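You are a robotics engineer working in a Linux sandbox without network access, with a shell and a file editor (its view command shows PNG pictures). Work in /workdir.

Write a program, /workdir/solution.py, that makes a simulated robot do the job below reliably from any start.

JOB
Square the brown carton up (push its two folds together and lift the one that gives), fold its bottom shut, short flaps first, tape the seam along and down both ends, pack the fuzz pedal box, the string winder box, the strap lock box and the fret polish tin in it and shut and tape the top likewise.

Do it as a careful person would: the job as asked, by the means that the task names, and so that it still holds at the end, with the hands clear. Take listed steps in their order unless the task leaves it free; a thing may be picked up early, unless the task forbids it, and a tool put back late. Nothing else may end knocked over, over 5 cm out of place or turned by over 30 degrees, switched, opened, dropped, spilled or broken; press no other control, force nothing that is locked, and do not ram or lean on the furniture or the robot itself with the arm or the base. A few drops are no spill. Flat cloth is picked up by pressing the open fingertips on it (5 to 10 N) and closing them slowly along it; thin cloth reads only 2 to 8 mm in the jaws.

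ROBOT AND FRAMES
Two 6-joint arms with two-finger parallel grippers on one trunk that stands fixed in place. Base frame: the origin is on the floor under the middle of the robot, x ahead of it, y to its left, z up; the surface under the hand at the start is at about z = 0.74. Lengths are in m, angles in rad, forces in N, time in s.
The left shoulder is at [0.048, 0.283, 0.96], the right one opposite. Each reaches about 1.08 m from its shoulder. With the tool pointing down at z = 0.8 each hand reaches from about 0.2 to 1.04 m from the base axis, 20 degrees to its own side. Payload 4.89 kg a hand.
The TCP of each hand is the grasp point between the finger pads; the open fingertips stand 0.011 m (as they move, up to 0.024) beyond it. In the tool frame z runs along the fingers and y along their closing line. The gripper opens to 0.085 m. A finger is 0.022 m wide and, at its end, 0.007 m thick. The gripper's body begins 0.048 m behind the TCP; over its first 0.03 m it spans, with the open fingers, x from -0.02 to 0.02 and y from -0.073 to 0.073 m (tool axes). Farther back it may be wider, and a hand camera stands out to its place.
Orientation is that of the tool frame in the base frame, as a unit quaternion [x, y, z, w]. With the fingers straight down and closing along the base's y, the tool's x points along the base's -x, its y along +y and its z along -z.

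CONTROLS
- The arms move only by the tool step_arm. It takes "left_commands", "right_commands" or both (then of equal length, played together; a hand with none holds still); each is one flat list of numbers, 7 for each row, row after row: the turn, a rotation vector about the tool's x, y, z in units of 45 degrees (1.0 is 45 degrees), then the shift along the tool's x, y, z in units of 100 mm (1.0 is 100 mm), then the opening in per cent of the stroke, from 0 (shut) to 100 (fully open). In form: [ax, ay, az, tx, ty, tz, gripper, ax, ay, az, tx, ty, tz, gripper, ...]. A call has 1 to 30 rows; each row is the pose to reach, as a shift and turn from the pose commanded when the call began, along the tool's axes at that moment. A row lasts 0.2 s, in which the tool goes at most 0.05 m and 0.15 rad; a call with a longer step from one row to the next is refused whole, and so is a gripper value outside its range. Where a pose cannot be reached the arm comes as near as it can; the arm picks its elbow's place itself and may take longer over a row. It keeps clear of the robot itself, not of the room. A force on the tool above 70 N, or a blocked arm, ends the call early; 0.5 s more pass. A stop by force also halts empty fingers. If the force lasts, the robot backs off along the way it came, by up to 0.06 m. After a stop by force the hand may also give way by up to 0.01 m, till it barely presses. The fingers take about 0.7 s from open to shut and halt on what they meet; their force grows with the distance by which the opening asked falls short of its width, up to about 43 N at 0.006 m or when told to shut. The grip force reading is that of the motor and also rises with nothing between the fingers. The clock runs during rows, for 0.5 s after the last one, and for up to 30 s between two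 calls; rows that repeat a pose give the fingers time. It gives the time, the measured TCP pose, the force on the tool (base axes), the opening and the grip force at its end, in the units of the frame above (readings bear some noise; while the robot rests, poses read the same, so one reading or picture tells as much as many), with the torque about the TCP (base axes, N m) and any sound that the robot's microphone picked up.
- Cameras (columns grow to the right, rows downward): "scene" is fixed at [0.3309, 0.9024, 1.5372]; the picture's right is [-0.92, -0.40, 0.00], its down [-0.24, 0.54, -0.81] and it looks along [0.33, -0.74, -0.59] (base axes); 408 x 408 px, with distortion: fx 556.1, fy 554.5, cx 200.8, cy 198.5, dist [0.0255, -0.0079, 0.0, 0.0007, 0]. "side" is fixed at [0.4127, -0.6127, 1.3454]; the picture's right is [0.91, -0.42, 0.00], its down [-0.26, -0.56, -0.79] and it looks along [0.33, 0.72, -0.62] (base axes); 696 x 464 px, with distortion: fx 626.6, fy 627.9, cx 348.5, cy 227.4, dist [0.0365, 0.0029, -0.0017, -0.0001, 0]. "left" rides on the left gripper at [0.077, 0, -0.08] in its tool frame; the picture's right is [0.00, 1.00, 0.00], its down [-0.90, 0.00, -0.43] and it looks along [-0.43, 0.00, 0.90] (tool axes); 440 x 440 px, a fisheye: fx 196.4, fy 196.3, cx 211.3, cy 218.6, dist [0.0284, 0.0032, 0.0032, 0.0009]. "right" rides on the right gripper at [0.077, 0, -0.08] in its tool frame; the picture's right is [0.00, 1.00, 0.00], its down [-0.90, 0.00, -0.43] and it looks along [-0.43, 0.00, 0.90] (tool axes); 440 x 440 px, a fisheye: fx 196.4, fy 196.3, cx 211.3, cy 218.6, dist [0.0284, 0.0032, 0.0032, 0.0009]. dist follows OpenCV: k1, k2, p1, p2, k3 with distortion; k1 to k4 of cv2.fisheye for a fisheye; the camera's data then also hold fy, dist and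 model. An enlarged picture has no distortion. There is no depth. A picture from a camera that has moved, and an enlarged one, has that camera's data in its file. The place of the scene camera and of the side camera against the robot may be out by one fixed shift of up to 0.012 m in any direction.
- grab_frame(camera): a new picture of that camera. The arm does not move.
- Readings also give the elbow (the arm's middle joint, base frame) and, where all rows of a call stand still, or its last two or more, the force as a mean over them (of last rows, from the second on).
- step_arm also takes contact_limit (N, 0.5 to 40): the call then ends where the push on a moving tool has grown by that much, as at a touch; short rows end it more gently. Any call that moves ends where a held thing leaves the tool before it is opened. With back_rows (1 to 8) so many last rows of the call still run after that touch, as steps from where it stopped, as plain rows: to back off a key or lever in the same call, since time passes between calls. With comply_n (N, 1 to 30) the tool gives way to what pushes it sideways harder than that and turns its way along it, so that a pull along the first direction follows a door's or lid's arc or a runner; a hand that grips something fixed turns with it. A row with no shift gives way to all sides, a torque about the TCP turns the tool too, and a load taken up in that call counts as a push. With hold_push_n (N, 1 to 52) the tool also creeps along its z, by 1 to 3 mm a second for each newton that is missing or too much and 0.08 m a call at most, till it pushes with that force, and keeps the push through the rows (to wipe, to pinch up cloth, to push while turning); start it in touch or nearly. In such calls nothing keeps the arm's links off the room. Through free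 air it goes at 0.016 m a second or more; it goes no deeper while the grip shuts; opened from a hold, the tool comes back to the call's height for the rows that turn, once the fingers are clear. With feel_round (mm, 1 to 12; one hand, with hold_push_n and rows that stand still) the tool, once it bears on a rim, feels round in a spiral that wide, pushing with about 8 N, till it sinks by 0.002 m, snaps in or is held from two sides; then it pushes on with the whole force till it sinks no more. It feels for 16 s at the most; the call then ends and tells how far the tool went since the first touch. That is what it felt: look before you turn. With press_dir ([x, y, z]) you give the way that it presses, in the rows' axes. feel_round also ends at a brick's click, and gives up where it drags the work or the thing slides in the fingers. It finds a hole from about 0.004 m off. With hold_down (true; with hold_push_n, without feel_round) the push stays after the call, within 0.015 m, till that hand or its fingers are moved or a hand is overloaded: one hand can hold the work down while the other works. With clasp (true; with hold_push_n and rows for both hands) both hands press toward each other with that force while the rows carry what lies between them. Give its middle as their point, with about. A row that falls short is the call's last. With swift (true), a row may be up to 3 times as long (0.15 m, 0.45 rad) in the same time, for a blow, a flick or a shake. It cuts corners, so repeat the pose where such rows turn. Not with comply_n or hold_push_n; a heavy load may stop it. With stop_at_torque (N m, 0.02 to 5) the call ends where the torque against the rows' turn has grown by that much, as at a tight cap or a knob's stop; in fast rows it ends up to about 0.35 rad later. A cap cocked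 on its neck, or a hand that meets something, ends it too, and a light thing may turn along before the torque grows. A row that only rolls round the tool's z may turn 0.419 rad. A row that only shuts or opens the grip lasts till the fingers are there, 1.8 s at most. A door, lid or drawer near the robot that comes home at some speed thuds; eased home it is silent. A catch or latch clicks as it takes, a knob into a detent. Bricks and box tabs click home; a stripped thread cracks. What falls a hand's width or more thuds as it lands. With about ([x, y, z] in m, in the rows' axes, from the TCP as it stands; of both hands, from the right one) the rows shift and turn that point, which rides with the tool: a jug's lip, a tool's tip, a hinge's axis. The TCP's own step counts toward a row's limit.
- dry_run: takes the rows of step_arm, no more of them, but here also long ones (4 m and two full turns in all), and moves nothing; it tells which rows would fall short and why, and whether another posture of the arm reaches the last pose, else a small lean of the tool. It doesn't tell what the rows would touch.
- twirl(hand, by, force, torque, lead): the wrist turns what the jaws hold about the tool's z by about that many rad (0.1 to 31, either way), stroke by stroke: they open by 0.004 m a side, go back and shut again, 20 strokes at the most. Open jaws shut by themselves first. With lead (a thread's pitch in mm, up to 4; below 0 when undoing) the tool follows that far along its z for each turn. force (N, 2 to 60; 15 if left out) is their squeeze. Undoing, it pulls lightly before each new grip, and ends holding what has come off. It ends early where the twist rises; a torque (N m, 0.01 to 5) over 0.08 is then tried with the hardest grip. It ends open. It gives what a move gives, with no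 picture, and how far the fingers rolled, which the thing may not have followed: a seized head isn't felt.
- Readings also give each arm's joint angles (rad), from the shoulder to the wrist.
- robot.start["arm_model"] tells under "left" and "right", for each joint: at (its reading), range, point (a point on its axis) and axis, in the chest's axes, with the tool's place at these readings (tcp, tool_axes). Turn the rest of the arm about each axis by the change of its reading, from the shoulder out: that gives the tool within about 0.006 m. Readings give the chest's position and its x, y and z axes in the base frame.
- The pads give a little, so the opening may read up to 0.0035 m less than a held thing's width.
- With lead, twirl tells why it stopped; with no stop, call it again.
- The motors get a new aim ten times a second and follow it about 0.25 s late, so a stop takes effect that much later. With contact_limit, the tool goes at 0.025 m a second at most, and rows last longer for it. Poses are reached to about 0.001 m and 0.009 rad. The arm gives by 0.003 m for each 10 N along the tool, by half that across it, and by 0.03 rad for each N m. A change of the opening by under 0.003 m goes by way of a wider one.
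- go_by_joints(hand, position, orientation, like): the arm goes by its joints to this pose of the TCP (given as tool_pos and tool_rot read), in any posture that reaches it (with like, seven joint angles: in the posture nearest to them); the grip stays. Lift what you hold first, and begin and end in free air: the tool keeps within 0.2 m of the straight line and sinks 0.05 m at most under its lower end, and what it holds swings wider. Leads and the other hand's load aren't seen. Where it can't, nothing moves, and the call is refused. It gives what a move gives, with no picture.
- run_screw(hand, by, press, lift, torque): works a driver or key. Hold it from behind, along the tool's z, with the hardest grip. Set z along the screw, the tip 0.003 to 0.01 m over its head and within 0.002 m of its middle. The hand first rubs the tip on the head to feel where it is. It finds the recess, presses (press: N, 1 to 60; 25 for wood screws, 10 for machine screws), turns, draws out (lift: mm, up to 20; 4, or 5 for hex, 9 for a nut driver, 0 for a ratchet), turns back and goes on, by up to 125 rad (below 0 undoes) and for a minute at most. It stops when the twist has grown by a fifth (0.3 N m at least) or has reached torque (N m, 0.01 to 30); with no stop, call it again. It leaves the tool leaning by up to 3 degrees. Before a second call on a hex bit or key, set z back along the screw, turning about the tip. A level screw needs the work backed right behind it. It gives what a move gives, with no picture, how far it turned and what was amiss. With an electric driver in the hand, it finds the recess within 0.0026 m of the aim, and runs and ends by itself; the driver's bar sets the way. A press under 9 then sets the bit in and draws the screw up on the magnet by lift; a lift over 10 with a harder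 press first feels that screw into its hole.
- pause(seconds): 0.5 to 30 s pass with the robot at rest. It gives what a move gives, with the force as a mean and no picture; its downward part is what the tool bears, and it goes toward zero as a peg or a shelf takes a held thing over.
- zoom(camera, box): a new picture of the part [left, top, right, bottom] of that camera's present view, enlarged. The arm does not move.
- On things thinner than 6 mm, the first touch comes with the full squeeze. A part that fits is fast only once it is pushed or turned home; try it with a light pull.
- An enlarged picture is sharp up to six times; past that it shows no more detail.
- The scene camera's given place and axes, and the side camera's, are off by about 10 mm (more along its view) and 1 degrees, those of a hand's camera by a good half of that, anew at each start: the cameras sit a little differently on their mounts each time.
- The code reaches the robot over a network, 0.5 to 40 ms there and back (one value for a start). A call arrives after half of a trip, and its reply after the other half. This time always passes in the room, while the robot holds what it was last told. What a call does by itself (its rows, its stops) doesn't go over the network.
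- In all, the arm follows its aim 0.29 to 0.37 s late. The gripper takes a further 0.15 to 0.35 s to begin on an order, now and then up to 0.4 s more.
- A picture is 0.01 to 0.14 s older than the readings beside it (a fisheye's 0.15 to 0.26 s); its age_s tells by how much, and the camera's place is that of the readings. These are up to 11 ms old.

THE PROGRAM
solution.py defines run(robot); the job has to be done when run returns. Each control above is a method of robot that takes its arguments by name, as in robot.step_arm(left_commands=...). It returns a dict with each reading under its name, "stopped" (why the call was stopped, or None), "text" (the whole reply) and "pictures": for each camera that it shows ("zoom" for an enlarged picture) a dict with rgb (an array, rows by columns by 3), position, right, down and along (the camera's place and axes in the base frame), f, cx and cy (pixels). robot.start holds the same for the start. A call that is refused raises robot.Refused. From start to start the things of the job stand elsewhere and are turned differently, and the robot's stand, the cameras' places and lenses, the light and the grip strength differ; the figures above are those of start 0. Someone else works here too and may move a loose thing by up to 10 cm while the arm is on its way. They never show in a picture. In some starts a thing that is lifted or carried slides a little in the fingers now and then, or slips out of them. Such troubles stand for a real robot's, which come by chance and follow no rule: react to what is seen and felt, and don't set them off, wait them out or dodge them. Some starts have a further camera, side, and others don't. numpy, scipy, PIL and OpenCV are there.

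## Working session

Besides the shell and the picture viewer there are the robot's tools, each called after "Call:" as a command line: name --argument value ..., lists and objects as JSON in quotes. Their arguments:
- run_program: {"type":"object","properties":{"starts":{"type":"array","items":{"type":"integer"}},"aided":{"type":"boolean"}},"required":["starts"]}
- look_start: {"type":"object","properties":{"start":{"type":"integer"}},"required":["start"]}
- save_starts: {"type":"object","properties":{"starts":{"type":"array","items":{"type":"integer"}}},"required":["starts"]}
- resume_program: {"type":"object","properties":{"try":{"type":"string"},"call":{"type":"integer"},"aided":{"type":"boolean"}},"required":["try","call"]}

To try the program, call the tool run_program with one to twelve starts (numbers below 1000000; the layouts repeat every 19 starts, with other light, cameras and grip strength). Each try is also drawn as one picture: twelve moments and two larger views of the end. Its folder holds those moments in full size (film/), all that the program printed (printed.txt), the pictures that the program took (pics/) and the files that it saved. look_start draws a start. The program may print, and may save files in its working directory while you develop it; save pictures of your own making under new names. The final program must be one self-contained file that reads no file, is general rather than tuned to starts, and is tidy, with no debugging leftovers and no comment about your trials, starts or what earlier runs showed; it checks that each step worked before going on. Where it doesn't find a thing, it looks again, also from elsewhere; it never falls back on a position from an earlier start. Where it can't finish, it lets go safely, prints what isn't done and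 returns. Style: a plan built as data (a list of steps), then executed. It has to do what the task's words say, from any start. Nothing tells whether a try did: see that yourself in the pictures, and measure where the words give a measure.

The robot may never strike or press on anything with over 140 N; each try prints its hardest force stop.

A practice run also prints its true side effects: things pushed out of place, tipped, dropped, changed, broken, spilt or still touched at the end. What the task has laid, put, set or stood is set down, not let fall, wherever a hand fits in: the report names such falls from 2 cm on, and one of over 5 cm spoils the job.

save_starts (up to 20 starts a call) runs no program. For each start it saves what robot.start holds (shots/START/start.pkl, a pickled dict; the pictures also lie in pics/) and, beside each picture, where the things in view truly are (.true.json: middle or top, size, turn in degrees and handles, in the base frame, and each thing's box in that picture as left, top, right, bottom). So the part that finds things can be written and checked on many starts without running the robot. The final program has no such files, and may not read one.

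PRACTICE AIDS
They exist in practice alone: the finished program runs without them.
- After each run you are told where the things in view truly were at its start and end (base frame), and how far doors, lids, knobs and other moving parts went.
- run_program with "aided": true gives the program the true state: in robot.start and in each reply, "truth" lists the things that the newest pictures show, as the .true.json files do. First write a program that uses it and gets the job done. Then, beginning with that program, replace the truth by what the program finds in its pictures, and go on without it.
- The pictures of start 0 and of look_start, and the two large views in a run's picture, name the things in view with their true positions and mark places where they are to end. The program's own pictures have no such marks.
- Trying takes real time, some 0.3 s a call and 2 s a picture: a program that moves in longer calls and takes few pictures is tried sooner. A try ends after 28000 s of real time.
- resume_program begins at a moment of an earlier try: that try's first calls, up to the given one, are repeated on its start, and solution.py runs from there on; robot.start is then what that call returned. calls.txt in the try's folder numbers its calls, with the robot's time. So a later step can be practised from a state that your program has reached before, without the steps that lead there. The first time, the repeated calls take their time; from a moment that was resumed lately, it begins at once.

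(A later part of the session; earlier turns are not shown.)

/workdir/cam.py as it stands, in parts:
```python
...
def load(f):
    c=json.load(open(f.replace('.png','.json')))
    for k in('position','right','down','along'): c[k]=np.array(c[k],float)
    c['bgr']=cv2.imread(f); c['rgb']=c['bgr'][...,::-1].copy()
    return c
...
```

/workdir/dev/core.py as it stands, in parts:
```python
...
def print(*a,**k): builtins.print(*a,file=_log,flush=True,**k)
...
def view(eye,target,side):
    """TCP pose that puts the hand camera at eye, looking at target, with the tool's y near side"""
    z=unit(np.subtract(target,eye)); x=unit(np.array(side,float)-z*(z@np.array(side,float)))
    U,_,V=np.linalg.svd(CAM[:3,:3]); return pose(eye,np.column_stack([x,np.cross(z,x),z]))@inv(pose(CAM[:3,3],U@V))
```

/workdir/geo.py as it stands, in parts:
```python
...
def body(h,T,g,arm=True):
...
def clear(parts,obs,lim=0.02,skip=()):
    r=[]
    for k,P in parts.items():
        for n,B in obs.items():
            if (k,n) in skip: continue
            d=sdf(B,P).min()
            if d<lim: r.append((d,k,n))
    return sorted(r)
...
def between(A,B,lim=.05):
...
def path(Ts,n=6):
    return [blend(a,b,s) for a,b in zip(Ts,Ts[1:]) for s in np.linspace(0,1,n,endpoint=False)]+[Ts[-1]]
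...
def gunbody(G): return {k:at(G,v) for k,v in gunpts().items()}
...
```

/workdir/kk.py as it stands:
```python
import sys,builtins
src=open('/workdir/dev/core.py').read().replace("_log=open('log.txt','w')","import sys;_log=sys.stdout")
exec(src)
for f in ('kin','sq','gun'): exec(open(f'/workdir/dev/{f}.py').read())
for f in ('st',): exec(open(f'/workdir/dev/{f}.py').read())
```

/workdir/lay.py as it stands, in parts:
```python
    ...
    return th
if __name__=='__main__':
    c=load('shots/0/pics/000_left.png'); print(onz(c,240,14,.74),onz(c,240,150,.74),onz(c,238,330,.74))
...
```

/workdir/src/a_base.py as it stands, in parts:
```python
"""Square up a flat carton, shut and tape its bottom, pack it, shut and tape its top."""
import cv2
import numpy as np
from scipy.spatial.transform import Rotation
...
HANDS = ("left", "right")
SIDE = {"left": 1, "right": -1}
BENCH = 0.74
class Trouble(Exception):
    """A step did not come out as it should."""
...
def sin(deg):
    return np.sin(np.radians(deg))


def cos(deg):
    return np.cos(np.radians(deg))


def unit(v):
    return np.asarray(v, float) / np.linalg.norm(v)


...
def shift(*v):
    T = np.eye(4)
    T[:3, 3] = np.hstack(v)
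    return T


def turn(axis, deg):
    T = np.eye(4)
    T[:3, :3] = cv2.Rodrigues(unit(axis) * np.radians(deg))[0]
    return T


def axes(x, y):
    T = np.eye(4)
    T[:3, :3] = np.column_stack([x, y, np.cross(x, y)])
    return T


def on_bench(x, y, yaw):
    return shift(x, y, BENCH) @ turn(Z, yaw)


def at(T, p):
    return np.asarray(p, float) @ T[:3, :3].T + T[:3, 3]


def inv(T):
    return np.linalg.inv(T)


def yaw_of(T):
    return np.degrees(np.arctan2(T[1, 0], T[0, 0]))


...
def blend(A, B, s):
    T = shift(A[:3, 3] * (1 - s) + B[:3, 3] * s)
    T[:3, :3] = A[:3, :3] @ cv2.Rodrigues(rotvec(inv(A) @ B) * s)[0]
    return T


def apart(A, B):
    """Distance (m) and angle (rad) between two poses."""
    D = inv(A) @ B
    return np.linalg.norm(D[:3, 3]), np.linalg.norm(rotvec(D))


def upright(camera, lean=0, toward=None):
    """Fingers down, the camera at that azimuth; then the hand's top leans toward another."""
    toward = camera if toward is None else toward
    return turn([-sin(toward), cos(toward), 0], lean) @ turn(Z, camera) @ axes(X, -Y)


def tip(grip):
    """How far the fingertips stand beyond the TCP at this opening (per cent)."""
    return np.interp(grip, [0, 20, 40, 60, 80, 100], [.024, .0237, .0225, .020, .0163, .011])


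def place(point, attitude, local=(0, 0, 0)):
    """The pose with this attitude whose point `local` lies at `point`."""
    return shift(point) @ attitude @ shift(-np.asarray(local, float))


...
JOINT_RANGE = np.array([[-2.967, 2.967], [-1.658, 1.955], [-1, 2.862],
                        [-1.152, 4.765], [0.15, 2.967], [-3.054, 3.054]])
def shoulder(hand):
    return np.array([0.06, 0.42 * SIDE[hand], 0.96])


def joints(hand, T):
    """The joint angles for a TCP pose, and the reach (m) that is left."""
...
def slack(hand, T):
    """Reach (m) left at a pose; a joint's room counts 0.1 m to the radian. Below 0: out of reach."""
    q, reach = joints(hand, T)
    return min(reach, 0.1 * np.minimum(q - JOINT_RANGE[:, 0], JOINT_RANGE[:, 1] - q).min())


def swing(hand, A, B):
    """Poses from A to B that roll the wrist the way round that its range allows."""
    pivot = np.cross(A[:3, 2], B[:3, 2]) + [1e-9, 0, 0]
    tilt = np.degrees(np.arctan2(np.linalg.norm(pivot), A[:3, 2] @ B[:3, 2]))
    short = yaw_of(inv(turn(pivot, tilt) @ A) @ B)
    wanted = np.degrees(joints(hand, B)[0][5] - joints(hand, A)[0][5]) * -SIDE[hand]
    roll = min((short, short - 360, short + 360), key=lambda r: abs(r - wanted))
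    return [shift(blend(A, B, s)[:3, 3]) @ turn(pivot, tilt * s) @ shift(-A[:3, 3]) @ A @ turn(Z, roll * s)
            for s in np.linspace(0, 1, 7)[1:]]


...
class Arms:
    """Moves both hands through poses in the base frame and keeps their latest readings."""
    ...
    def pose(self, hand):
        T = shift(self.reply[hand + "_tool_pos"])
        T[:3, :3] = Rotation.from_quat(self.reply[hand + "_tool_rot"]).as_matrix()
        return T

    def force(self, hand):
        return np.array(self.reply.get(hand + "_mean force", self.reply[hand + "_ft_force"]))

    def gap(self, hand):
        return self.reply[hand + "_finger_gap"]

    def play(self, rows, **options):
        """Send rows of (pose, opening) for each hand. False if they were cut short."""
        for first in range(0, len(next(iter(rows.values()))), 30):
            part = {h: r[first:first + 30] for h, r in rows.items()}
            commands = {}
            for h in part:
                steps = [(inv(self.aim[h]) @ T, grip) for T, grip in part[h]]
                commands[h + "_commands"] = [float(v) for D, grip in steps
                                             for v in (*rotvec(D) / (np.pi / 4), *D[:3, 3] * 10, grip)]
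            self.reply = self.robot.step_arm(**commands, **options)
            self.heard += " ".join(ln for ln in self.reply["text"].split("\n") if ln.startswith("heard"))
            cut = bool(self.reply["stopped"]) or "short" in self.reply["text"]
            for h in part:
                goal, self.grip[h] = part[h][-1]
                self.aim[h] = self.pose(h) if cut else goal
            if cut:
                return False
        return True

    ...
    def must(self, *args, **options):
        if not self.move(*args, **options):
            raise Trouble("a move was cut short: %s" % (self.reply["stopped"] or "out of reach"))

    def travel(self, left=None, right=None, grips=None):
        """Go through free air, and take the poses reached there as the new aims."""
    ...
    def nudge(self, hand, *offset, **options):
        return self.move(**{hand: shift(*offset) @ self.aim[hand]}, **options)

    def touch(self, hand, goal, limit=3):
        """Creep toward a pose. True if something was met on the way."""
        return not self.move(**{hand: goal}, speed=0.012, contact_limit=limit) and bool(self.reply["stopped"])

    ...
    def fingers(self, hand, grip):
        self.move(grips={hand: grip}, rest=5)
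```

```bash
cd /workdir && python3 - <<'E'
s=open('src/a_base.py').read()
s=s.replace('''import cv2
import numpy as np''','''from collections import namedtuple
from itertools import product

import cv2
import numpy as np''')
s=s.replace('''def swing(hand, A, B):''','''def drawn_in(hand, T):
    """The pose, moved level toward the shoulder as far as it takes to be in reach."""
    inward = unit((shoulder(hand) - T[:3, 3]) * [1, 1, 0])
    for gone in np.arange(0, 0.4, 0.01):
        if joints(hand, shift(inward * gone) @ T)[1] > 0.012:
            break
    return shift(inward * gone) @ T


def easiest(hand, options):
    """Of several lists of poses, the first that is well in reach, else the least bad."""
    return max(options, key=lambda poses: min(0.012, *(slack(hand, T) for T in poses)))


def swing(hand, A, B):''')
s=s.replace('''def yaw_of(T):''','''def raised(T, by):
    return shift(0, 0, by) @ T


def backed(T, by):
    return T @ shift(0, 0, -by)


def azimuth(v):
    return np.degrees(np.arctan2(v[1], v[0]))


def yaw_of(T):''').replace("return np.degrees(np.arctan2(T[1, 0], T[0, 0]))","return azimuth(T[:3, 0])")
open('src/a_base.py','w').write(s)
E
cat > src/b_model.py <<'E'
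# ---------------------------------------------------------------- the things of the job

LENGTH, WIDTH, CARD = 0.200, 0.140, 0.0035      # the carton inside, and the card's thickness
FLAP = 0.071
HINGE = {"near": 0.0465, "far": 0.0465, "left": 0.0505, "right": 0.0505}    # from the walls' middle
LYING = axes(Y, -Z)                             # the tube on its side, bottom end toward the robot


class Carton(namedtuple("Carton", "stance x y yaw skew near far left right", defaults=[0.0] * 5)):
    """How the carton stands, how far it is out of square, and how far its upper flaps are folded in.

    It rests on its "side" (flat at a skew of 90), on its open "flaps", on an "end" or on its "bottom".
    """

    def base(self):
        return on_bench(self.x, self.y, self.yaw)

    def frame(self):
        """The middle of the walls; x runs along the seam and z toward the upper flaps."""
        if self.stance == "side":
            return self.base() @ shift(0, -WIDTH / 2 * sin(self.skew), CARD + WIDTH / 2 * cos(self.skew)) @ LYING
        if self.stance == "end":
            return self.base() @ shift(0, 0, LENGTH / 2 + CARD) @ turn(Y, -90)
        return self.base() @ shift(0, 0, HINGE["left"] + (FLAP if self.stance == "flaps" else CARD / 2))

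    def top(self):
        """The middle of the outer face of the upper flaps, once they are shut."""
        return self.frame() @ shift(0, 0, HINGE["left"] + CARD / 2)

    def wall(self, name):
        """The middle of a wall, with x outward."""
        s = 1 if name in ("far", "left") else -1
        if name in ("near", "far"):
            middle, heading = s * LENGTH / 2 * X, 90 - 90 * s - self.skew
        else:
            middle, heading = s * WIDTH / 2 * np.array([sin(self.skew), cos(self.skew), 0]), 90 * s
        return self.frame() @ shift(middle) @ turn(Z, heading) @ shift(CARD / 2, 0, 0)

    def crease(self, name):
        return self.wall(name) @ shift(0, 0, HINGE[name])

    def panels(self):
        """Walls and flaps as (pose, half sizes)."""
        under = 0 if self.stance in ("side", "flaps") else 90
        out = []
        for name, hinge in HINGE.items():
            F = self.wall(name)
            half = (WIDTH if name in ("near", "far") else LENGTH) / 2
            out.append((F, np.array([CARD / 2, half, hinge])))
            for end, fold in ((1, getattr(self, name)), (-1, under)):
                leaf = shift(0, 0, end * hinge) @ turn(Y, -end * fold) @ shift(0, 0, end * FLAP / 2)
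                out.append((F @ leaf, np.array([CARD / 2, half - 0.003, FLAP / 2])))
        return out

    def height(self):
        return {"side": WIDTH * cos(self.skew) + 0.01, "flaps": 0.243, "end": 0.207, "bottom": 0.174}[self.stance]


# Each has a corner of the carton: `end` is -1 for the near one, `row` 1 for the left one.
Item = namedtuple("Item", "name size round hue end row")
FUZZ = Item("fuzz pedal box", (0.105, 0.055, 0.042), False, 280, -1, 1)
WINDER = Item("string winder box", (0.100, 0.040, 0.030), False, 212, 1, -1)
STRAP = Item("strap lock box", (0.070, 0.046, 0.026), False, 22, -1, -1)
TIN = Item("fret polish tin", (0.051, 0.051, 0.030), True, 125, 1, 1)
ITEMS = (FUZZ, WINDER, STRAP, TIN)

# The gun's frame lies in its handle, with x toward the roller and z up as it rests on the bench.
GUN_HALF = 0.029
ROLL, ROLL_RADIUS = np.array([0.134, 0.0245, 0.0]), 0.055
ROLLER, ROLLER_RADIUS = np.array([0.235, -0.0335, 0.0]), 0.012
GUN_GRASP = shift(0.03, 0, 0.002) @ turn(Y, -45) @ axes(-X, Y)


def gun_upright(x, z, lead):
    """The gun with its roller at (x, 0, z), heading for -x, its handle leading by that angle."""
    return place([x, 0, z], turn(Y, -lead) @ axes(-Z, X), ROLLER)


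# ---------------------------------------------------------------- where the hands take hold

def fold_stop(flat, lean, squeeze):
    """Left hand: two fingertips behind the tube's left fold."""
    point = [0, LENGTH / 2 + CARD - squeeze, 0.002 + 0.022 * sin(lean)]
    return flat @ place(point, upright(90, lean), [-0.011, 0, tip(60)])


def fold_grip(flat, opened, squeeze, bear):
    """Right hand: one finger behind the right fold, one on the wall above it."""
    lean, gap = np.interp(opened, [5, 30], [12, 25]), 0.051
    fold = np.array([-LENGTH / 2 - WIDTH * cos(opened), CARD + WIDTH * sin(opened)])
    z = fold[1] + CARD - bear
    if opened + lean < 90:
        y = fold[0] + (gap - CARD - (z - fold[1]) * sin(lean)) / cos(lean)
    else:
        drop = fold[1] - z + gap * sin(lean)
        y = fold[0] + gap * cos(lean) + (drop * cos(opened) - CARD) / sin(opened)
    return flat @ place([0, y + squeeze, z], upright(180, lean, -90), [0, gap / 2, tip(60)])


def clasp(hand, half, lean, squeeze):
    """Two fingertips on a side wall, in a frame between the walls with y through them."""
    s = SIDE[hand]
    return place([0, s * (half - squeeze), 0], turn(Y, -60) @ upright(90 * s, lean), [-0.011, 0, tip(60)])


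def riding(crease, fold, attitude, hold=0.055):
    """Shut fingertips that take a flap along by its edge, and end on its face `hold` from the crease."""
    along, out = np.array([-sin(fold), 0, cos(fold)]), np.array([cos(fold), 0, sin(fold)])
    slope = attitude[:3, 2] @ along
    if slope < 0:
        press = np.interp(-slope, [0.2, 0.7], [0, 0.004])
        return crease @ place(along * (FLAP - press) + out * CARD / 2 * sin(fold), attitude, [0, 0, tip(0)])
    corner = min(product((-0.011, 0.011), (-0.007, 0.007), [tip(0)]), key=lambda c: attitude[:3, :3] @ c @ out)
    radius = np.interp(slope, [0, 0.5], [FLAP - 0.011, hold])
    return crease @ place(along * radius + out * CARD / 2, attitude, [corner[0], 0, tip(0)])


E
cat > src/d_job.py <<'E'
# ---------------------------------------------------------------- the job

SEAM_YAW = -13          # suits both arms while the gun is drawn along the seam


class Job:
    def __init__(self, robot):
        self.arms = Arms(robot)
        self.eyes = Eyes(self.arms)
        self.edge = None            # x of the bench's near edge
        self.lane = None            # y of the free strip between the gun and the things to pack
        self.carton = None
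        self.gun = None             # where it lies, or lay
        self.in_hand = None         # the right TCP in the gun's frame while it is held
        self.items = {}             # where those lie that are still to be packed

    # ---- getting about

    def route(self, hand, goal):
        """Poses that lead to the goal over the top of the carton."""
        level = BENCH + max(0.13, self.carton.height() + 0.06)
        ends = (self.arms.aim[hand], goal)
        return [drawn_in(hand, raised(T, max(0, level - T[2, 3]))) for T in ends] + [goal]

    def go(self, left=None, right=None, grips=None):
        goals = {h: self.route(h, T) for h, T in zip(HANDS, (left, right)) if T is not None}
        self.arms.travel(**goals, grips=grips)

    def lookout(self, hand):
        """Where a hand waits, with the carton in its camera's view."""
        s, c = SIDE[hand], self.carton
        target = np.array([*c.frame()[:2, 3], BENCH + c.height() - 0.05])
        return drawn_in(hand, self.eyes.facing(target, target + [-0.12, 0.19 * s, 0.25]))

    def park(self, *hands):
        self.go(**{h: self.lookout(h) for h in hands})

    def inspect(self, hands=HANDS, **expected):
        """Look at the carton, which should now be as given."""
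        self.carton = self.carton._replace(**expected)
        self.park(*hands)
        self.carton = self.eyes.carton(self.carton, hands)

    # ---- squaring up

    def survey(self):
        self.arms.travel(**{h: self.eyes.facing([0.75, y, BENCH], [0.55, 1.4 * y + 0.1, 1.2])
                            for h, y in zip(HANDS, (0.05, -0.3))})
        self.edge, self.carton, self.gun, self.items = self.eyes.bench()
        self.lane = self.gun[1, 3] + 0.333

    def draw_clear(self):
        """Slide the flat carton to where both hands have room at its folds."""
        arms, goal = self.arms, on_bench(self.edge + 0.07, self.lane, 0)
        flat = self.carton.base()
        tips = {}
        for hand, y in zip(HANDS, (0.05, -0.16)):
            toward = azimuth(shoulder(hand) - at(flat, [0, y, 0]))
            tips[hand] = easiest(hand, [[F @ place([0, y, 0.012], upright(180, lean, toward), [0, 0, tip(0)])
                                         for F in (flat, goal)] for lean in (0, 10, 20, 30)])
        self.go(**{h: raised(tips[h][0], 0.015) for h in HANDS}, grips=dict.fromkeys(HANDS, 0))
        for hand in HANDS:
            if not arms.touch(hand, raised(tips[hand][0], -0.014)):
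                raise Trouble("the fingers did not meet the flat carton")
            arms.press(hand, -Z, 5)
        arms.must(**{h: [blend(flat, goal, s) @ inv(flat) @ arms.aim[h] for s in (0.33, 0.67, 1)] for h in HANDS},
                  speed=0.05, rest=2)
        self.inspect(x=goal[0, 3], y=goal[1, 3], yaw=0)

    def calibrate(self):
        """Learn how the hand cameras sit from several views of the flat carton."""
        middle = self.carton.frame()[:3, 3]
        views = []
        for hand in HANDS:
            s = SIDE[hand]
            for offset, camera in (([-0.12, 0.14 * s, 0.27], 180), ([-0.03, 0.10 * s, 0.24], 75 * s),
                                   ([-0.10, -0.02 * s, 0.24], -100 * s)):
                self.go(**{hand: drawn_in(hand, self.eyes.facing(middle, middle + offset, camera))})
                views.append(self.eyes.picture(hand, middle, 0.23))
            self.park(hand)
        self.carton = self.eyes.calibrate(self.carton, views)

    def square_up(self):
        """Push the folds together, lift the right one and bend it past square, as it springs back."""
        arms, flat = self.arms, self.carton.base()
        self.go(left=raised(fold_stop(flat, 0, -0.012), 0.03), right=raised(fold_grip(flat, 2, -0.014, -0.002), 0.03),
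                grips=dict.fromkeys(HANDS, 60))
        arms.must(left=fold_stop(flat, 0, -0.012), right=fold_grip(flat, 2, -0.014, -0.002), speed=0.05)
        arms.must(left=fold_stop(flat, 0, 0.007), right=fold_grip(flat, 2, 0.004, -0.002), speed=0.02, rest=2)
        stages = ((6, 0.007), (12, 0.007), (20, 0.005), (30, 0.003), (45, 0.002), (60, 0.001), (70, 0.001), (80, 0))
        slid = {a: flat @ shift(0, np.interp(a, [30, 70], [0, -0.03]), 0) for a, _ in stages}
        arms.must(left=[fold_stop(slid[a], np.interp(a, [30, 80], [0, 22]), 0.004 + push / 2) for a, push in stages],
                  right=[fold_grip(slid[a], a, push, np.interp(a, [20, 70], [-0.002, 0.003])) for a, push in stages],
                  speed=0.04, rest=2)
        flat = slid[80]
        self.carton = self.carton._replace(x=flat[0, 3], y=flat[1, 3], skew=10)
        arms.must(left=shift(0, 0.03, 0.06) @ arms.aim["left"])
        self.park("left")
        arms.must(right=[fold_grip(flat, a, 0, 0.003) for a in range(88, 145, 8)], speed=0.04, rest=3)
        arms.must(right=[fold_grip(flat, a, -0.002, -0.002) for a in range(136, 79, -8)], speed=0.05)
        arms.must(right=shift(0, -0.015, 0.04) @ arms.aim["right"])
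        self.inspect(skew=0)

    # ---- turning the carton

    def quarter_turn(self, half, offset, after):
        """Clasp the carton's sides and tip its near end up, so that it comes to stand at `after`."""
        arms, start = self.arms, self.carton.frame()
        corners = np.vstack([at(inv(start) @ P, half_size * list(product((-1, 1), repeat=3)))
                             for P, half_size in self.carton.panels()])
        grip = shift(start[:3, 3]) @ turn(Z, self.carton.yaw) @ shift(offset)
        carried = []
        for s in np.linspace(0, 1, 9):
            T = turn(Z, (after[2] - self.carton.yaw) * s) @ turn(grip[:3, 1], 90 * s) @ shift(-start[:3, 3]) @ start
            x, y = start[:2, 3] * (1 - s) + np.array(after[:2]) * s
            carried.append(shift(x, y, BENCH + 0.012 - at(T, corners)[:, 2].min()) @ T @ inv(start) @ grip)
        lean = {"left": 45, "right": 40}
        wide = {h: grip @ clasp(h, half, lean[h], -0.025) for h in HANDS}
        self.go(**{h: shift(0, 0.02 * SIDE[h], 0.05) @ wide[h] for h in HANDS}, grips=dict.fromkeys(HANDS, 60))
        arms.travel(**wide)
        arms.must(**{h: grip @ clasp(h, half, lean[h], 0.005) for h in HANDS}, speed=0.03, rest=3)
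        arms.must(**{h: [T @ clasp(h, half, lean[h], 0.005) for T in carried] for h in HANDS}, rate=0.3, rest=2)
        down = raised(carried[-1], -0.0125)
        arms.must(**{h: down @ clasp(h, half, lean[h], 0.005) for h in HANDS}, speed=0.02, rest=2)
        arms.must(**{h: [down @ clasp(h, half, lean[h], -0.012), raised(down, 0.04) @ clasp(h, half, lean[h], -0.04)]
                     for h in HANDS}, speed=0.05)

    def stand_up(self):
        x = self.edge + 0.125
        self.quarter_turn(LENGTH / 2 + CARD, [0, 0, 0], (x, self.lane, 0))
        self.carton = Carton("flaps", x, self.lane, -90)
        self.inspect()

    def turn_over(self):
        for stance, offset in (("end", [0, 0, 0]), ("bottom", [-0.02, 0, 0])):
            after = (self.edge + 0.11, self.lane, 0)
            self.quarter_turn(WIDTH / 2 + CARD, offset, after)
            self.carton = Carton(stance, *after)
            self.inspect()

    def slide_to(self, x, y, yaw):
        """Pinch the upright long flap on the right and slide the carton by it."""
        arms, c = self.arms, self.carton
        options = []
        for camera, lean in product((-90, 90), (0, 15, 30)):
            pinch = inv(c.base()) @ c.crease("right") @ turn(Y, -c.right) @ place(
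                [0, 0, FLAP - 0.012], upright(camera, lean, -90))
            options.append([blend(c.base(), on_bench(x, y, yaw), s) @ pinch for s in np.linspace(0, 1, 7)])
        way = easiest("right", options)
        self.go(right=raised(way[0], 0.05), grips={"right": 45})
        arms.must(right=way[0], speed=0.06)
        arms.fingers("right", 0)
        arms.must(right=[raised(T, 0.002) for T in way] + way[-1:], speed=0.06, rate=0.4, rest=2)
        arms.fingers("right", 30)
        arms.nudge("right", 0, 0, 0.05)
        self.inspect(x=x, y=y, yaw=yaw)

    def set_for_taping(self):
        self.slide_to(self.edge + 0.125, self.lane, SEAM_YAW)

    def set_for_packing(self):
        room = min(T[1, 3] - item.size[0] / 2 for item, T in self.items.items()) - WIDTH / 2 - 0.045
        self.slide_to(self.edge + 0.07, min(room, self.lane + 0.08), 0)

    # ---- folding

    def ride(self, hand, name, folds, attitudes, hold=0.055):
        """Take a flap by its edge and fold it in along its arc."""
        crease = self.carton.crease(name)
        way = easiest(hand, [[riding(crease, a, attitude(a), hold) for a in folds] for attitude in attitudes])
        self.go(**{hand: backed(way[0], 0.02)}, grips={hand: 0})
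        if not self.arms.touch(hand, backed(way[0], -0.006)):
            raise Trouble("the fingers missed the %s flap" % name)
        self.arms.must(**{hand: way}, speed=0.04, rest=2)

    def fold_shut(self):
        arms = self.arms
        for name, camera in (("far", 180), ("near", 0)):
            folds = np.linspace(getattr(self.carton, name), 120, 17)
            self.ride("right", name, folds, [lambda a, k=k: upright(camera, k) for k in (5, 15, 25)], 0.05)
            arms.nudge("right", 0, 0, 0.08)
        self.inspect(near=66, far=66)
        c = self.carton
        spread = c.top() @ place([0, -0.04, -0.004], upright(-90), [0, 0, tip(100)])
        self.go(right=raised(spread, 0.06), grips={"right": 100})
        arms.must(right=raised(spread, -0.003), speed=0.04, rest=2)
        outward = [lambda a, k=k: upright(0, np.interp(a, [0, 55], [k, k + 15])) for k in (20, 30)]
        self.ride("left", "left", np.linspace(c.left, 90, 16), outward, 0.04)
        arms.press("left", -Z, 12)
        arms.nudge("right", 0, 0, 0.11)
        self.ride("right", "right", np.linspace(c.right, 90, 16), outward)
        arms.must(**{h: shift(0, 0.04 * SIDE[h], 0.06) @ arms.aim[h] for h in HANDS}, speed=0.05)
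        self.inspect(near=85, far=85, left=43, right=43)

    # ---- taping

    def take_gun(self):
        arms = self.arms
        self.go(right=self.eyes.facing(at(self.gun, ROLL * 0.6), at(self.gun, ROLL * 0.6) + [-0.1, 0, 0.28]),
                grips={"right": 80})
        self.gun = self.eyes.gun(self.gun)
        grasp = self.gun @ GUN_GRASP
        self.go(right=backed(grasp, 0.07))
        arms.must(right=grasp, speed=0.06)
        arms.fingers("right", 0)
        self.in_hand = GUN_GRASP
        arms.must(right=raised(grasp, 0.06), speed=0.06)

    def put_gun_back(self):
        arms = self.arms
        grasp = self.gun @ self.in_hand
        arms.travel(right=[raised(grasp, 0.25), raised(grasp, 0.02)])
        arms.touch("right", raised(grasp, -0.008), 3)
        arms.fingers("right", 70)
        arms.must(right=backed(arms.aim["right"], 0.07))
        self.in_hand = None

    def tape(self):
        arms, top = self.arms, self.carton.top()
        wall, height = LENGTH / 2 + CARD, ROLLER_RADIUS

        def gun(x, z, lead):
            return top @ gun_upright(x, z, lead) @ self.in_hand

        def roll(stations, way, newtons, give):
            """Roll through the stations, each time correcting how hard the roller bears."""
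            way = top[:3, :3] @ way
            for station in stations:
                arms.must(right=shift(bias) @ gun(*station), speed=0.04, rest=3)
                missing = newtons + (arms.force("right") - weight) @ way
                bias[:] += way * np.clip(missing * give, -0.004, 0.004)

        straddle = easiest("left", [[raised(top, dz) @ place([-0.06, 0, 0], upright(180, k), [0.011, 0, tip(68)])
                                     for dz in (0.075, 0.004)] for k in (35, 45)])
        self.go(left=straddle[0], grips={"left": 68})
        arms.must(left=straddle[1], speed=0.04)
        arms.press("left", -Z, 20)
        arms.travel(right=[raised(self.gun, 0.25) @ self.in_hand, shift(0, -0.1, 0) @ gun(wall + 0.03, 0.05, 13),
                           gun(wall + 0.03, 0.05, 13), gun(wall + 0.03, -0.047, 13)])
        weight = arms.force("right")
        if not arms.touch("right", gun(wall, -0.047, 13), 2.5):
            raise Trouble("the roller did not meet the far wall")
        bias = arms.aim["right"][:3, 3] - gun(wall + height, -0.047, 13)[:3, 3]
        roll([(wall + height - 0.002, z, lead) for z, lead in ((-0.047, 13), (-0.025, 15), (-0.003, 18))], -X, 4, 0.001)
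        arms.must(right=[shift(bias) @ gun(wall + 0.009 * cos(a), 0.009 * sin(a), 22) for a in (20, 45, 70)], speed=0.03)
        roll([(x, height - 0.003, lead) for x, lead in ((0.098, 22), (0.07, 10), (0.035, 3), (0.0, 0))], -Z, 5, 0.0004)
        side = top @ place([0, 0.058, 0], upright(105, 45), [0.011, 0, tip(0)])
        arms.must(left=shift(-0.01, 0, 0.03) @ arms.aim["left"], speed=0.05)
        arms.travel(left=[shift(-0.04, 0.1, 0.02) @ arms.aim["left"], shift(0, 0.03, 0.04) @ side, raised(side, 0.012)],
                    grips={"left": 0})
        arms.touch("left", raised(side, -0.008), 5)
        arms.press("left", -Z, 14)
        roll([(x, height - 0.003, lead) for x, lead in ((0, 0), (-0.035, 5), (-0.07, 17), (-0.098, 30))], -Z, 5, 0.0004)
        arms.must(right=[shift(bias) @ gun(-wall - 0.009 * sin(a), 0.009 * cos(a), 32 + a / 4) for a in (20, 45, 70)],
                  speed=0.03)
        roll([(-wall - height + 0.003, z, 54) for z in (-0.006, -0.018, -0.035, -0.056)], X, 4.5, 0.001)
        arms.heard = ""
        for lead in (46, 42, 38, 35, 32):
            blade = max(0, 0.0256 * cos(lead) - 0.0118 * sin(lead) - height)
            arms.must(right=shift(bias) @ gun(-wall - height + 0.003 - blade, -0.056, lead), rate=0.2, rest=2)
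            if "snap" in arms.heard:
                break
        arms.must(right=[gun(-wall - 0.045, -0.056, 45), gun(-wall - 0.06, 0.06, 30)], speed=0.08)
        arms.nudge("left", 0, 0.02, 0.05)
        self.carton = self.carton._replace(near=90, far=90, left=90, right=90)
        self.park("left")

    # ---- packing

    def pack(self, item):
        arms = self.arms
        spot = self.items[item][:3, 3]
        self.go(left=drawn_in("left", self.eyes.facing(spot, spot + [-0.1, 0.03, 0.26])))
        lying = self.eyes.item(item, self.items[item])
        grasp, way = packing_poses(item, lying, self.carton)
        opening = min(100, (item.size[1] + 0.024) / 0.00085)
        self.go(left=backed(grasp, 0.06), grips={"left": opening})
        arms.must(left=grasp, speed=0.06)
        arms.fingers("left", 0)
        arms.must(left=raised(grasp, 0.05), speed=0.08)
        self.go(left=way[0])
        arms.must(left=way[1:], speed=0.07, rest=2)
        arms.touch("left", raised(way[-1], -0.016), 2)
        arms.fingers("left", (item.size[1] + 0.006) / 0.00085)
        arms.must(left=way[::-1], speed=0.07)
        del self.items[item]
        self.inspect(["left"])


def packing_poses(item, lying, carton):
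    """Where the left hand takes an item, and the way on which it lowers it into its corner.

    The knuckles only just fit between the long flaps, so the hand keeps them in the middle
    and tilts to bring the item to its side.
    """
    length, width, height = item.size
    floor = carton.base() @ shift(0, 0, 2 * CARD)
    tips = max(0.009, height - 0.02)
    x = item.end * (LENGTH / 2 - 0.008 - length / 2)
    y = item.row * (WIDTH / 2 - 0.004 - max(width / 2 * cos(20), (width / 2 + 0.014) * cos(20) - (tips + 0.007) * sin(20)))
    tilted = floor @ shift(x, y, 0.01 + width / 2 * sin(20)) @ turn(X, 20 * item.row)
    options = []
    for lean in (12, 18, 24) if item.end > 0 else (0, 5, 10):
        off = 0 if item.end > 0 else max(0, -0.043 + 0.14 * sin(lean) - x)
        hold = place([off, 0, tips + 0.011 * sin(lean)], upright(180 if item.end > 0 else 0, lean, 180), [0, 0, tip(55)])
        way = [floor @ shift(x, 0, z) @ hold for z in (0.18, 0.065)] + [tilted @ hold]
        for yaw, roll in product(range(0, 360, 15 if item.round else 180), (0, -10, 10, -20, 20)):
            grasp = lying @ turn(Z, yaw) @ shift(0, 0, width / 2 * sin(abs(roll))) @ turn(X, roll) @ hold
            options.append((abs(roll) + lean / 3, [grasp, backed(grasp, 0.06)] + way))
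    best = easiest("left", [poses for _, poses in sorted(options, key=lambda option: option[0])])
    return best[0], best[2:]


PLAN = [
    ("look the bench over", Job.survey),
    ("slide the flat carton into the clear", Job.draw_clear),
    ("check the cameras", Job.calibrate),
    ("square the carton up", Job.square_up),
    ("stand it bottom up", Job.stand_up),
    ("turn it for taping", Job.set_for_taping),
    ("fold the bottom shut", Job.fold_shut),
    ("take the tape gun", Job.take_gun),
    ("tape the bottom", Job.tape),
    ("put the tape gun back", Job.put_gun_back),
    ("turn the carton over", Job.turn_over),
    ("slide it toward the things to pack", Job.set_for_packing),
    *(("pack the " + item.name, Job.pack, item) for item in ITEMS),
    ("slide it back for taping", Job.set_for_taping),
    ("fold the top shut", Job.fold_shut),
    ("take the tape gun", Job.take_gun),
    ("tape the top", Job.tape),
    ("put the tape gun back", Job.put_gun_back),
]


def run(robot):
    job = Job(robot)
    for what, step, *args in PLAN:
        step(job, *args)
E
cat > src/c_eyes.py <<'E'
# ---------------------------------------------------------------- seeing

class View:
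    """A picture without distortion, and the pose of the camera that took it."""

    def __init__(self, hand, picture, tool):
        self.hand, self.tool, self.rgb = hand, tool, picture["rgb"]
        self.given = camera_pose(picture)
        self.f, self.centre = picture["f"], np.array([picture["cx"], picture["cy"]])


def camera_pose(picture):
    right = unit(picture["right"])
    return shift(picture["position"]) @ axes(right, unit(np.cross(picture["along"], right)))


class Eyes:
    """Finds the things of the job with the two hand cameras."""

    def __init__(self, arms):
        self.arms = arms
        start = arms.reply["pictures"]
        self.lens = {h: (start[h]["f"], np.array([start[h]["cx"], start[h]["cy"]])) for h in HANDS}
        self.mount = {h: inv(arms.pose(h)) @ camera_pose(start[h]) for h in HANDS}

    def facing(self, target, eye, camera=180):
        """The TCP pose with the camera at `eye`, at that azimuth from the fingers, and the target in clear view."""
        away = np.subtract(eye, target)
        slant = np.degrees(np.arctan2(np.hypot(*away[:2]), away[2]))
        attitude = upright(0, 0.7 * slant, azimuth(away)) @ turn(Z, -camera)
        return place(eye, attitude, self.mount["left"][:3, 3])

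    def picture(self, hand, target, radius):
        """An enlarged picture of what lies within `radius` of the target."""
        f, centre = self.lens[hand]
        p = at(inv(self.arms.pose(hand) @ self.mount[hand]), target)
        middle = centre + f * np.arctan2(np.hypot(*p[:2]), p[2]) * unit(p[:2])
        half = min(f * np.arctan(radius / np.linalg.norm(p)), 170)
        middle = np.clip(middle, half, 440 - half)
        reply = self.arms.robot.zoom(camera=hand, box=[int(v) for v in (*(middle - half), *(middle + half))])
        return View(hand, reply["pictures"]["zoom"], self.arms.pose(hand))


E
mkdir -p dv && cat > dv/mock.py <<'E'
"""Runs the job on a robot that only follows its rows; reports reach and clearances."""
import sys, json, pickle
sys.path.insert(0,'/workdir')
import geo
for f in ('a_base','b_model','c_eyes','d_job'): exec(compile(open(f'/workdir/src/{f}.py').read(),f,'exec'))
np.set_printoptions(precision=3,suppress=True)
LAY=json.load(open('/workdir/layouts.json'))
class Fake:
    class Refused(Exception): pass
    def __init__(s,n):
        s.start=pickle.load(open(f'/workdir/shots/{n}/start.pkl','rb')); s.o=dict(s.start); s.rows=[]; s.calls=0; s.time=0
        s.T={}; s.g=dict(left=100,right=100)
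        for h in HANDS:
            T=shift(s.o[h+'_tool_pos']); T[:3,:3]=Rotation.from_quat(s.o[h+'_tool_rot']).as_matrix(); s.T[h]=T
    def step_arm(s,**kw):
        s.calls+=1; T0=dict(s.T); R={h:np.reshape(kw[h+'_commands'],(-1,7)) for h in HANDS if h+'_commands' in kw}
        n=len(next(iter(R.values()))); s.time+=.2*n+.5; stop=None
        if 'contact_limit' in kw and s.job.mock_touch: n=max(1,int(n*.6)); stop='touch'
        for i in range(n):
            for h,r in R.items():
                D=shift(r[i,3:6]/10); D[:3,:3]=cv2.Rodrigues(r[i,:3]*np.pi/4)[0]; T=T0[h]@D
                d,a=apart(s.T[h],T); assert d<=.0501 and a<=.1501,(d,a); s.T[h]=T; s.g[h]=r[i,6]
            s.rows.append((dict(s.T),dict(s.g),s.job.carton,s.job.in_hand,dict(s.job.items),list(R),sys._getframe(1)and line()))
        o=dict(s.o,stopped=stop,text='')
        for h in HANDS:
            o[h+'_tool_pos']=s.T[h][:3,3]; o[h+'_tool_rot']=Rotation.from_matrix(s.T[h][:3,:3]).as_quat(); o[h+'_ft_force']=[0,0,0]; o[h+'_finger_gap']=s.g[h]*.00085
        s.o=o; return o
def line():
    f=sys._getframe(); out=[]
    while f:
        if f.f_code.co_filename=='d_job' and f.f_code.co_name not in('go','park'): out.append(f.f_lineno)
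        f=f.f_back
    return out[0]
class MockEyes(Eyes):
    def picture(s,*a): return None
    def bench(s):
        l=s.lay; dx,dy=l['off']; g=l.get('G',[.717+dx,-.398+dy,8])
        return .6+dx,Carton('side',*l['C'],88),on_bench(*g)@shift(0,0,GUN_HALF),{i:on_bench(*l[i.name]) for i in ITEMS}
    def carton(s,g,*a,**k): return g
    def calibrate(s,g,*a): return g
    def gun(s,g,*a): return g
    def item(s,i,g,*a): return g
class MockArms(Arms):
    def press(s,h,w,n,*a,**k): return n
    def touch(s,*a,**k):
        s.robot.job.mock_touch=True; r=Arms.touch(s,*a,**k); s.robot.job.mock_touch=False; return r
    def force(s,h): return np.array([0.,0,0])
Eyes0=Eyes; Eyes=MockEyes
def one(n,deep,only):
    r=Fake(n); job=Job(r); job.arms.__class__=MockArms; job.eyes.lay=LAY[n]; r.job=job; job.mock_touch=False
    if 'patch' in globals(): patch(job)
    room=geo.room(*LAY[n]['off']); out=[]
    for k,(what,step,*args) in enumerate(PLAN):
        r.rows=[]; step(job,*args); bad={}
        if only and k not in only: continue
        def note(key,v,txt=''):
            if key not in bad or v<bad[key][0]: bad[key]=(v,txt)
        prev={}
        for i,(T,g,c,held,items,moving,ln) in enumerate(r.rows):
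            for h in moving:
                q,reach=joints(h,T[h]); m=np.minimum(q-JOINT_RANGE[:,0],JOINT_RANGE[:,1]-q)
                if reach<.006: note((ln,h[0],'reach'),reach)
                if m.min()<.06: note((ln,h[0],f'j{m.argmin()+1}'),m.min()/10)
                if h in prev and np.abs(q-prev[h]).max()>.6: note((ln,h[0],'JUMP'),0)
                prev[h]=q
            if deep and (i%3==0 or i==len(r.rows)-1) and c is not None:
                B={h:geo.body(h,T[h],g[h]) for h in HANDS}
                if held is not None: B['right'].update(geo.gunbody(T['right']@inv(held)))
                obs=dict(room); obs.update({i.name[:6]:(P@shift(0,0,i.size[2]/2),np.array(i.size)/2) for i,P in items.items() if i not in args})
                if held is None: obs.update(roll=(job.gun@shift(ROLL),np.array([.055,.055,.029])),handle=(job.gun,np.array([.07,.011,.016])))
                for h in moving:
                    for d,a,b in geo.clear(B[h],obs,.008):
                        if not(b=='bench' and a in('pad','roll','roller','plate')) and not(b=='handle' and a=='pad'): note((ln,h[0],a+'/'+b),d)
                    if step in(Job.pack,Job.slide_to,Job.set_for_taping,Job.set_for_packing) or 1:
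                        for d,a,b in geo.clear({k:v for k,v in B[h].items() if k not in('pad','roller','plate')},dict(enumerate(c.panels())),.002):
                            if step==Job.pack or 'C' in deep: note((ln,h[0],f'{a}/C{b}'),d)
                if np.linalg.norm(T['left'][:3,3]-T['right'][:3,3])<.45:
                    for d,a,b in geo.between(B['left'],B['right'],.02)[:1]: note((ln,'l',a+'/r.'+b),d)
        if bad: print(f'{n:2d} {k:2d} {what[:18]:18s}',' '.join(f'{a}{b}:{c}{v*1000:+.0f}' for (a,b,c),(v,_) in bad.items())[:230])
    return r
if __name__=='__main__':
    ls=range(19) if sys.argv[1]=='all' else eval('['+sys.argv[1]+']')
    for n in ls: r=one(n,sys.argv[2] if len(sys.argv)>2 and sys.argv[2]!='-' else '',eval('['+sys.argv[3]+']') if len(sys.argv)>3 else None)
    print('calls',r.calls,'time',r.time)
E
time python3 dv/mock.py 0,7,13,15,17
```

```text
13  6 fold the bottom sh 171l:reach-12 172l:reach-12 174l:reach-9
15  8 tape the bottom    229r:j3+6
15 19 tape the top       229r:j3+2 260r:j3+5 263r:j3+4
17  6 fold the bottom sh 171l:reach-14 172l:reach-13 174l:reach-12
17 15 pack the fret poli 282l:reach+4 283l:reach+4 284l:reach+4 285l:reach+4
17 17 fold the top shut  171l:reach+5 172l:reach+5 174l:reach+6
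calls 256 time 774.2000000000002
real	0m20.705s
user	0m15.310s
sys	0m0.119s
```

```bash
cd /workdir && time python3 dv/mock.py 0,17 d; grep -n "" src/d_job.py | sed -n '225,231p;258,264p' | cut -c1-140
```

```text
 0  6 fold the bottom sh 174l:link/r.plug+16 174l:pad/r.pad+12
 0  7 take the tape gun  204r:link/handle+8 205r:link/handle-9
 0  8 tape the bottom    249l:pad/r.plate+13 251l:pad/r.plate+12 229l:pad/r.plate+12
 0 12 pack the fuzz peda 283l:w3/r.pad+17 284l:w3/r.pad+17
 0 13 pack the string wi 284l:link/C9+2
 0 15 pack the fret poli 284l:link/C6+2
 0 17 fold the top shut  174l:link/r.plug+16 174l:pad/r.pad+12
 0 18 take the tape gun  204r:link/handle+8 205r:link/handle-9
 0 19 tape the top       249l:pad/r.plate+13 251l:pad/r.plate+12 229l:pad/r.plate+12
17  4 stand it bottom up 120l:w2/green+4
17  6 fold the bottom sh 171l:reach-14 172l:reach-13 174l:reach-12 174l:pad/r.pad+15
17  7 take the tape gun  204r:link/handle+8 205r:link/handle-9
17  8 tape the bottom    249l:pad/r.plate+13 251l:pad/r.plate+12 229l:pad/r.plate+12
17 12 pack the fuzz peda 285l:link/C10+2
17 13 pack the string wi 284l:link/C9+1 284l:link/C10+1 285l:link/C10+2
17 14 pack the strap loc 279l:pad/green-13 280l:pad/green-2
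17 15 pack the fret poli 282l:reach+4 283l:reach+4 284l:reach+4 284l:link/C6+1 285l:reach+4
17 17 fold the top shut  171l:reach+5 172l:reach+5 174l:reach+6 174l:pad/r.pad+15
17 18 take the tape gun  204r:link/handle+8 205r:link/handle-9
17 19 tape the top       249l:pad/r.plate+13 251l:pad/r.plate+12 229l:pad/r.plate+12
calls 256 time 774.2000000000002
225:        def roll(stations, way, newtons, give):
226:            """Roll through the stations, each time correcting how hard the roller bears."""
227:            way = top[:3, :3] @ way
228:            for station in stations:
229:                arms.must(right=shift(bias) @ gun(*station), speed=0.04, rest=3)
230:                missing = newtons + (arms.force("right") - weight) @ way
231:                bias[:] += way * np.clip(missing * give, -0.004, 0.004)
258:        for lead in (46, 42, 38, 35, 32):
259:            blade = max(0, 0.0256 * cos(lead) - 0.0118 * sin(lead) - height)
260:            arms.must(right=shift(bias) @ gun(-wall - height + 0.003 - blade, -0.056, lead), rate=0.2, rest=2)
261:            if "snap" in arms.heard:
262:                break
263:        arms.must(right=[gun(-wall - 0.045, -0.056, 45), gun(-wall - 0.06, 0.06, 30)], speed=0.08)
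264:        arms.nudge("left", 0, 0.02, 0.05)
real	1m44.683s
user	1m41.232s
sys	0m0.096s
```

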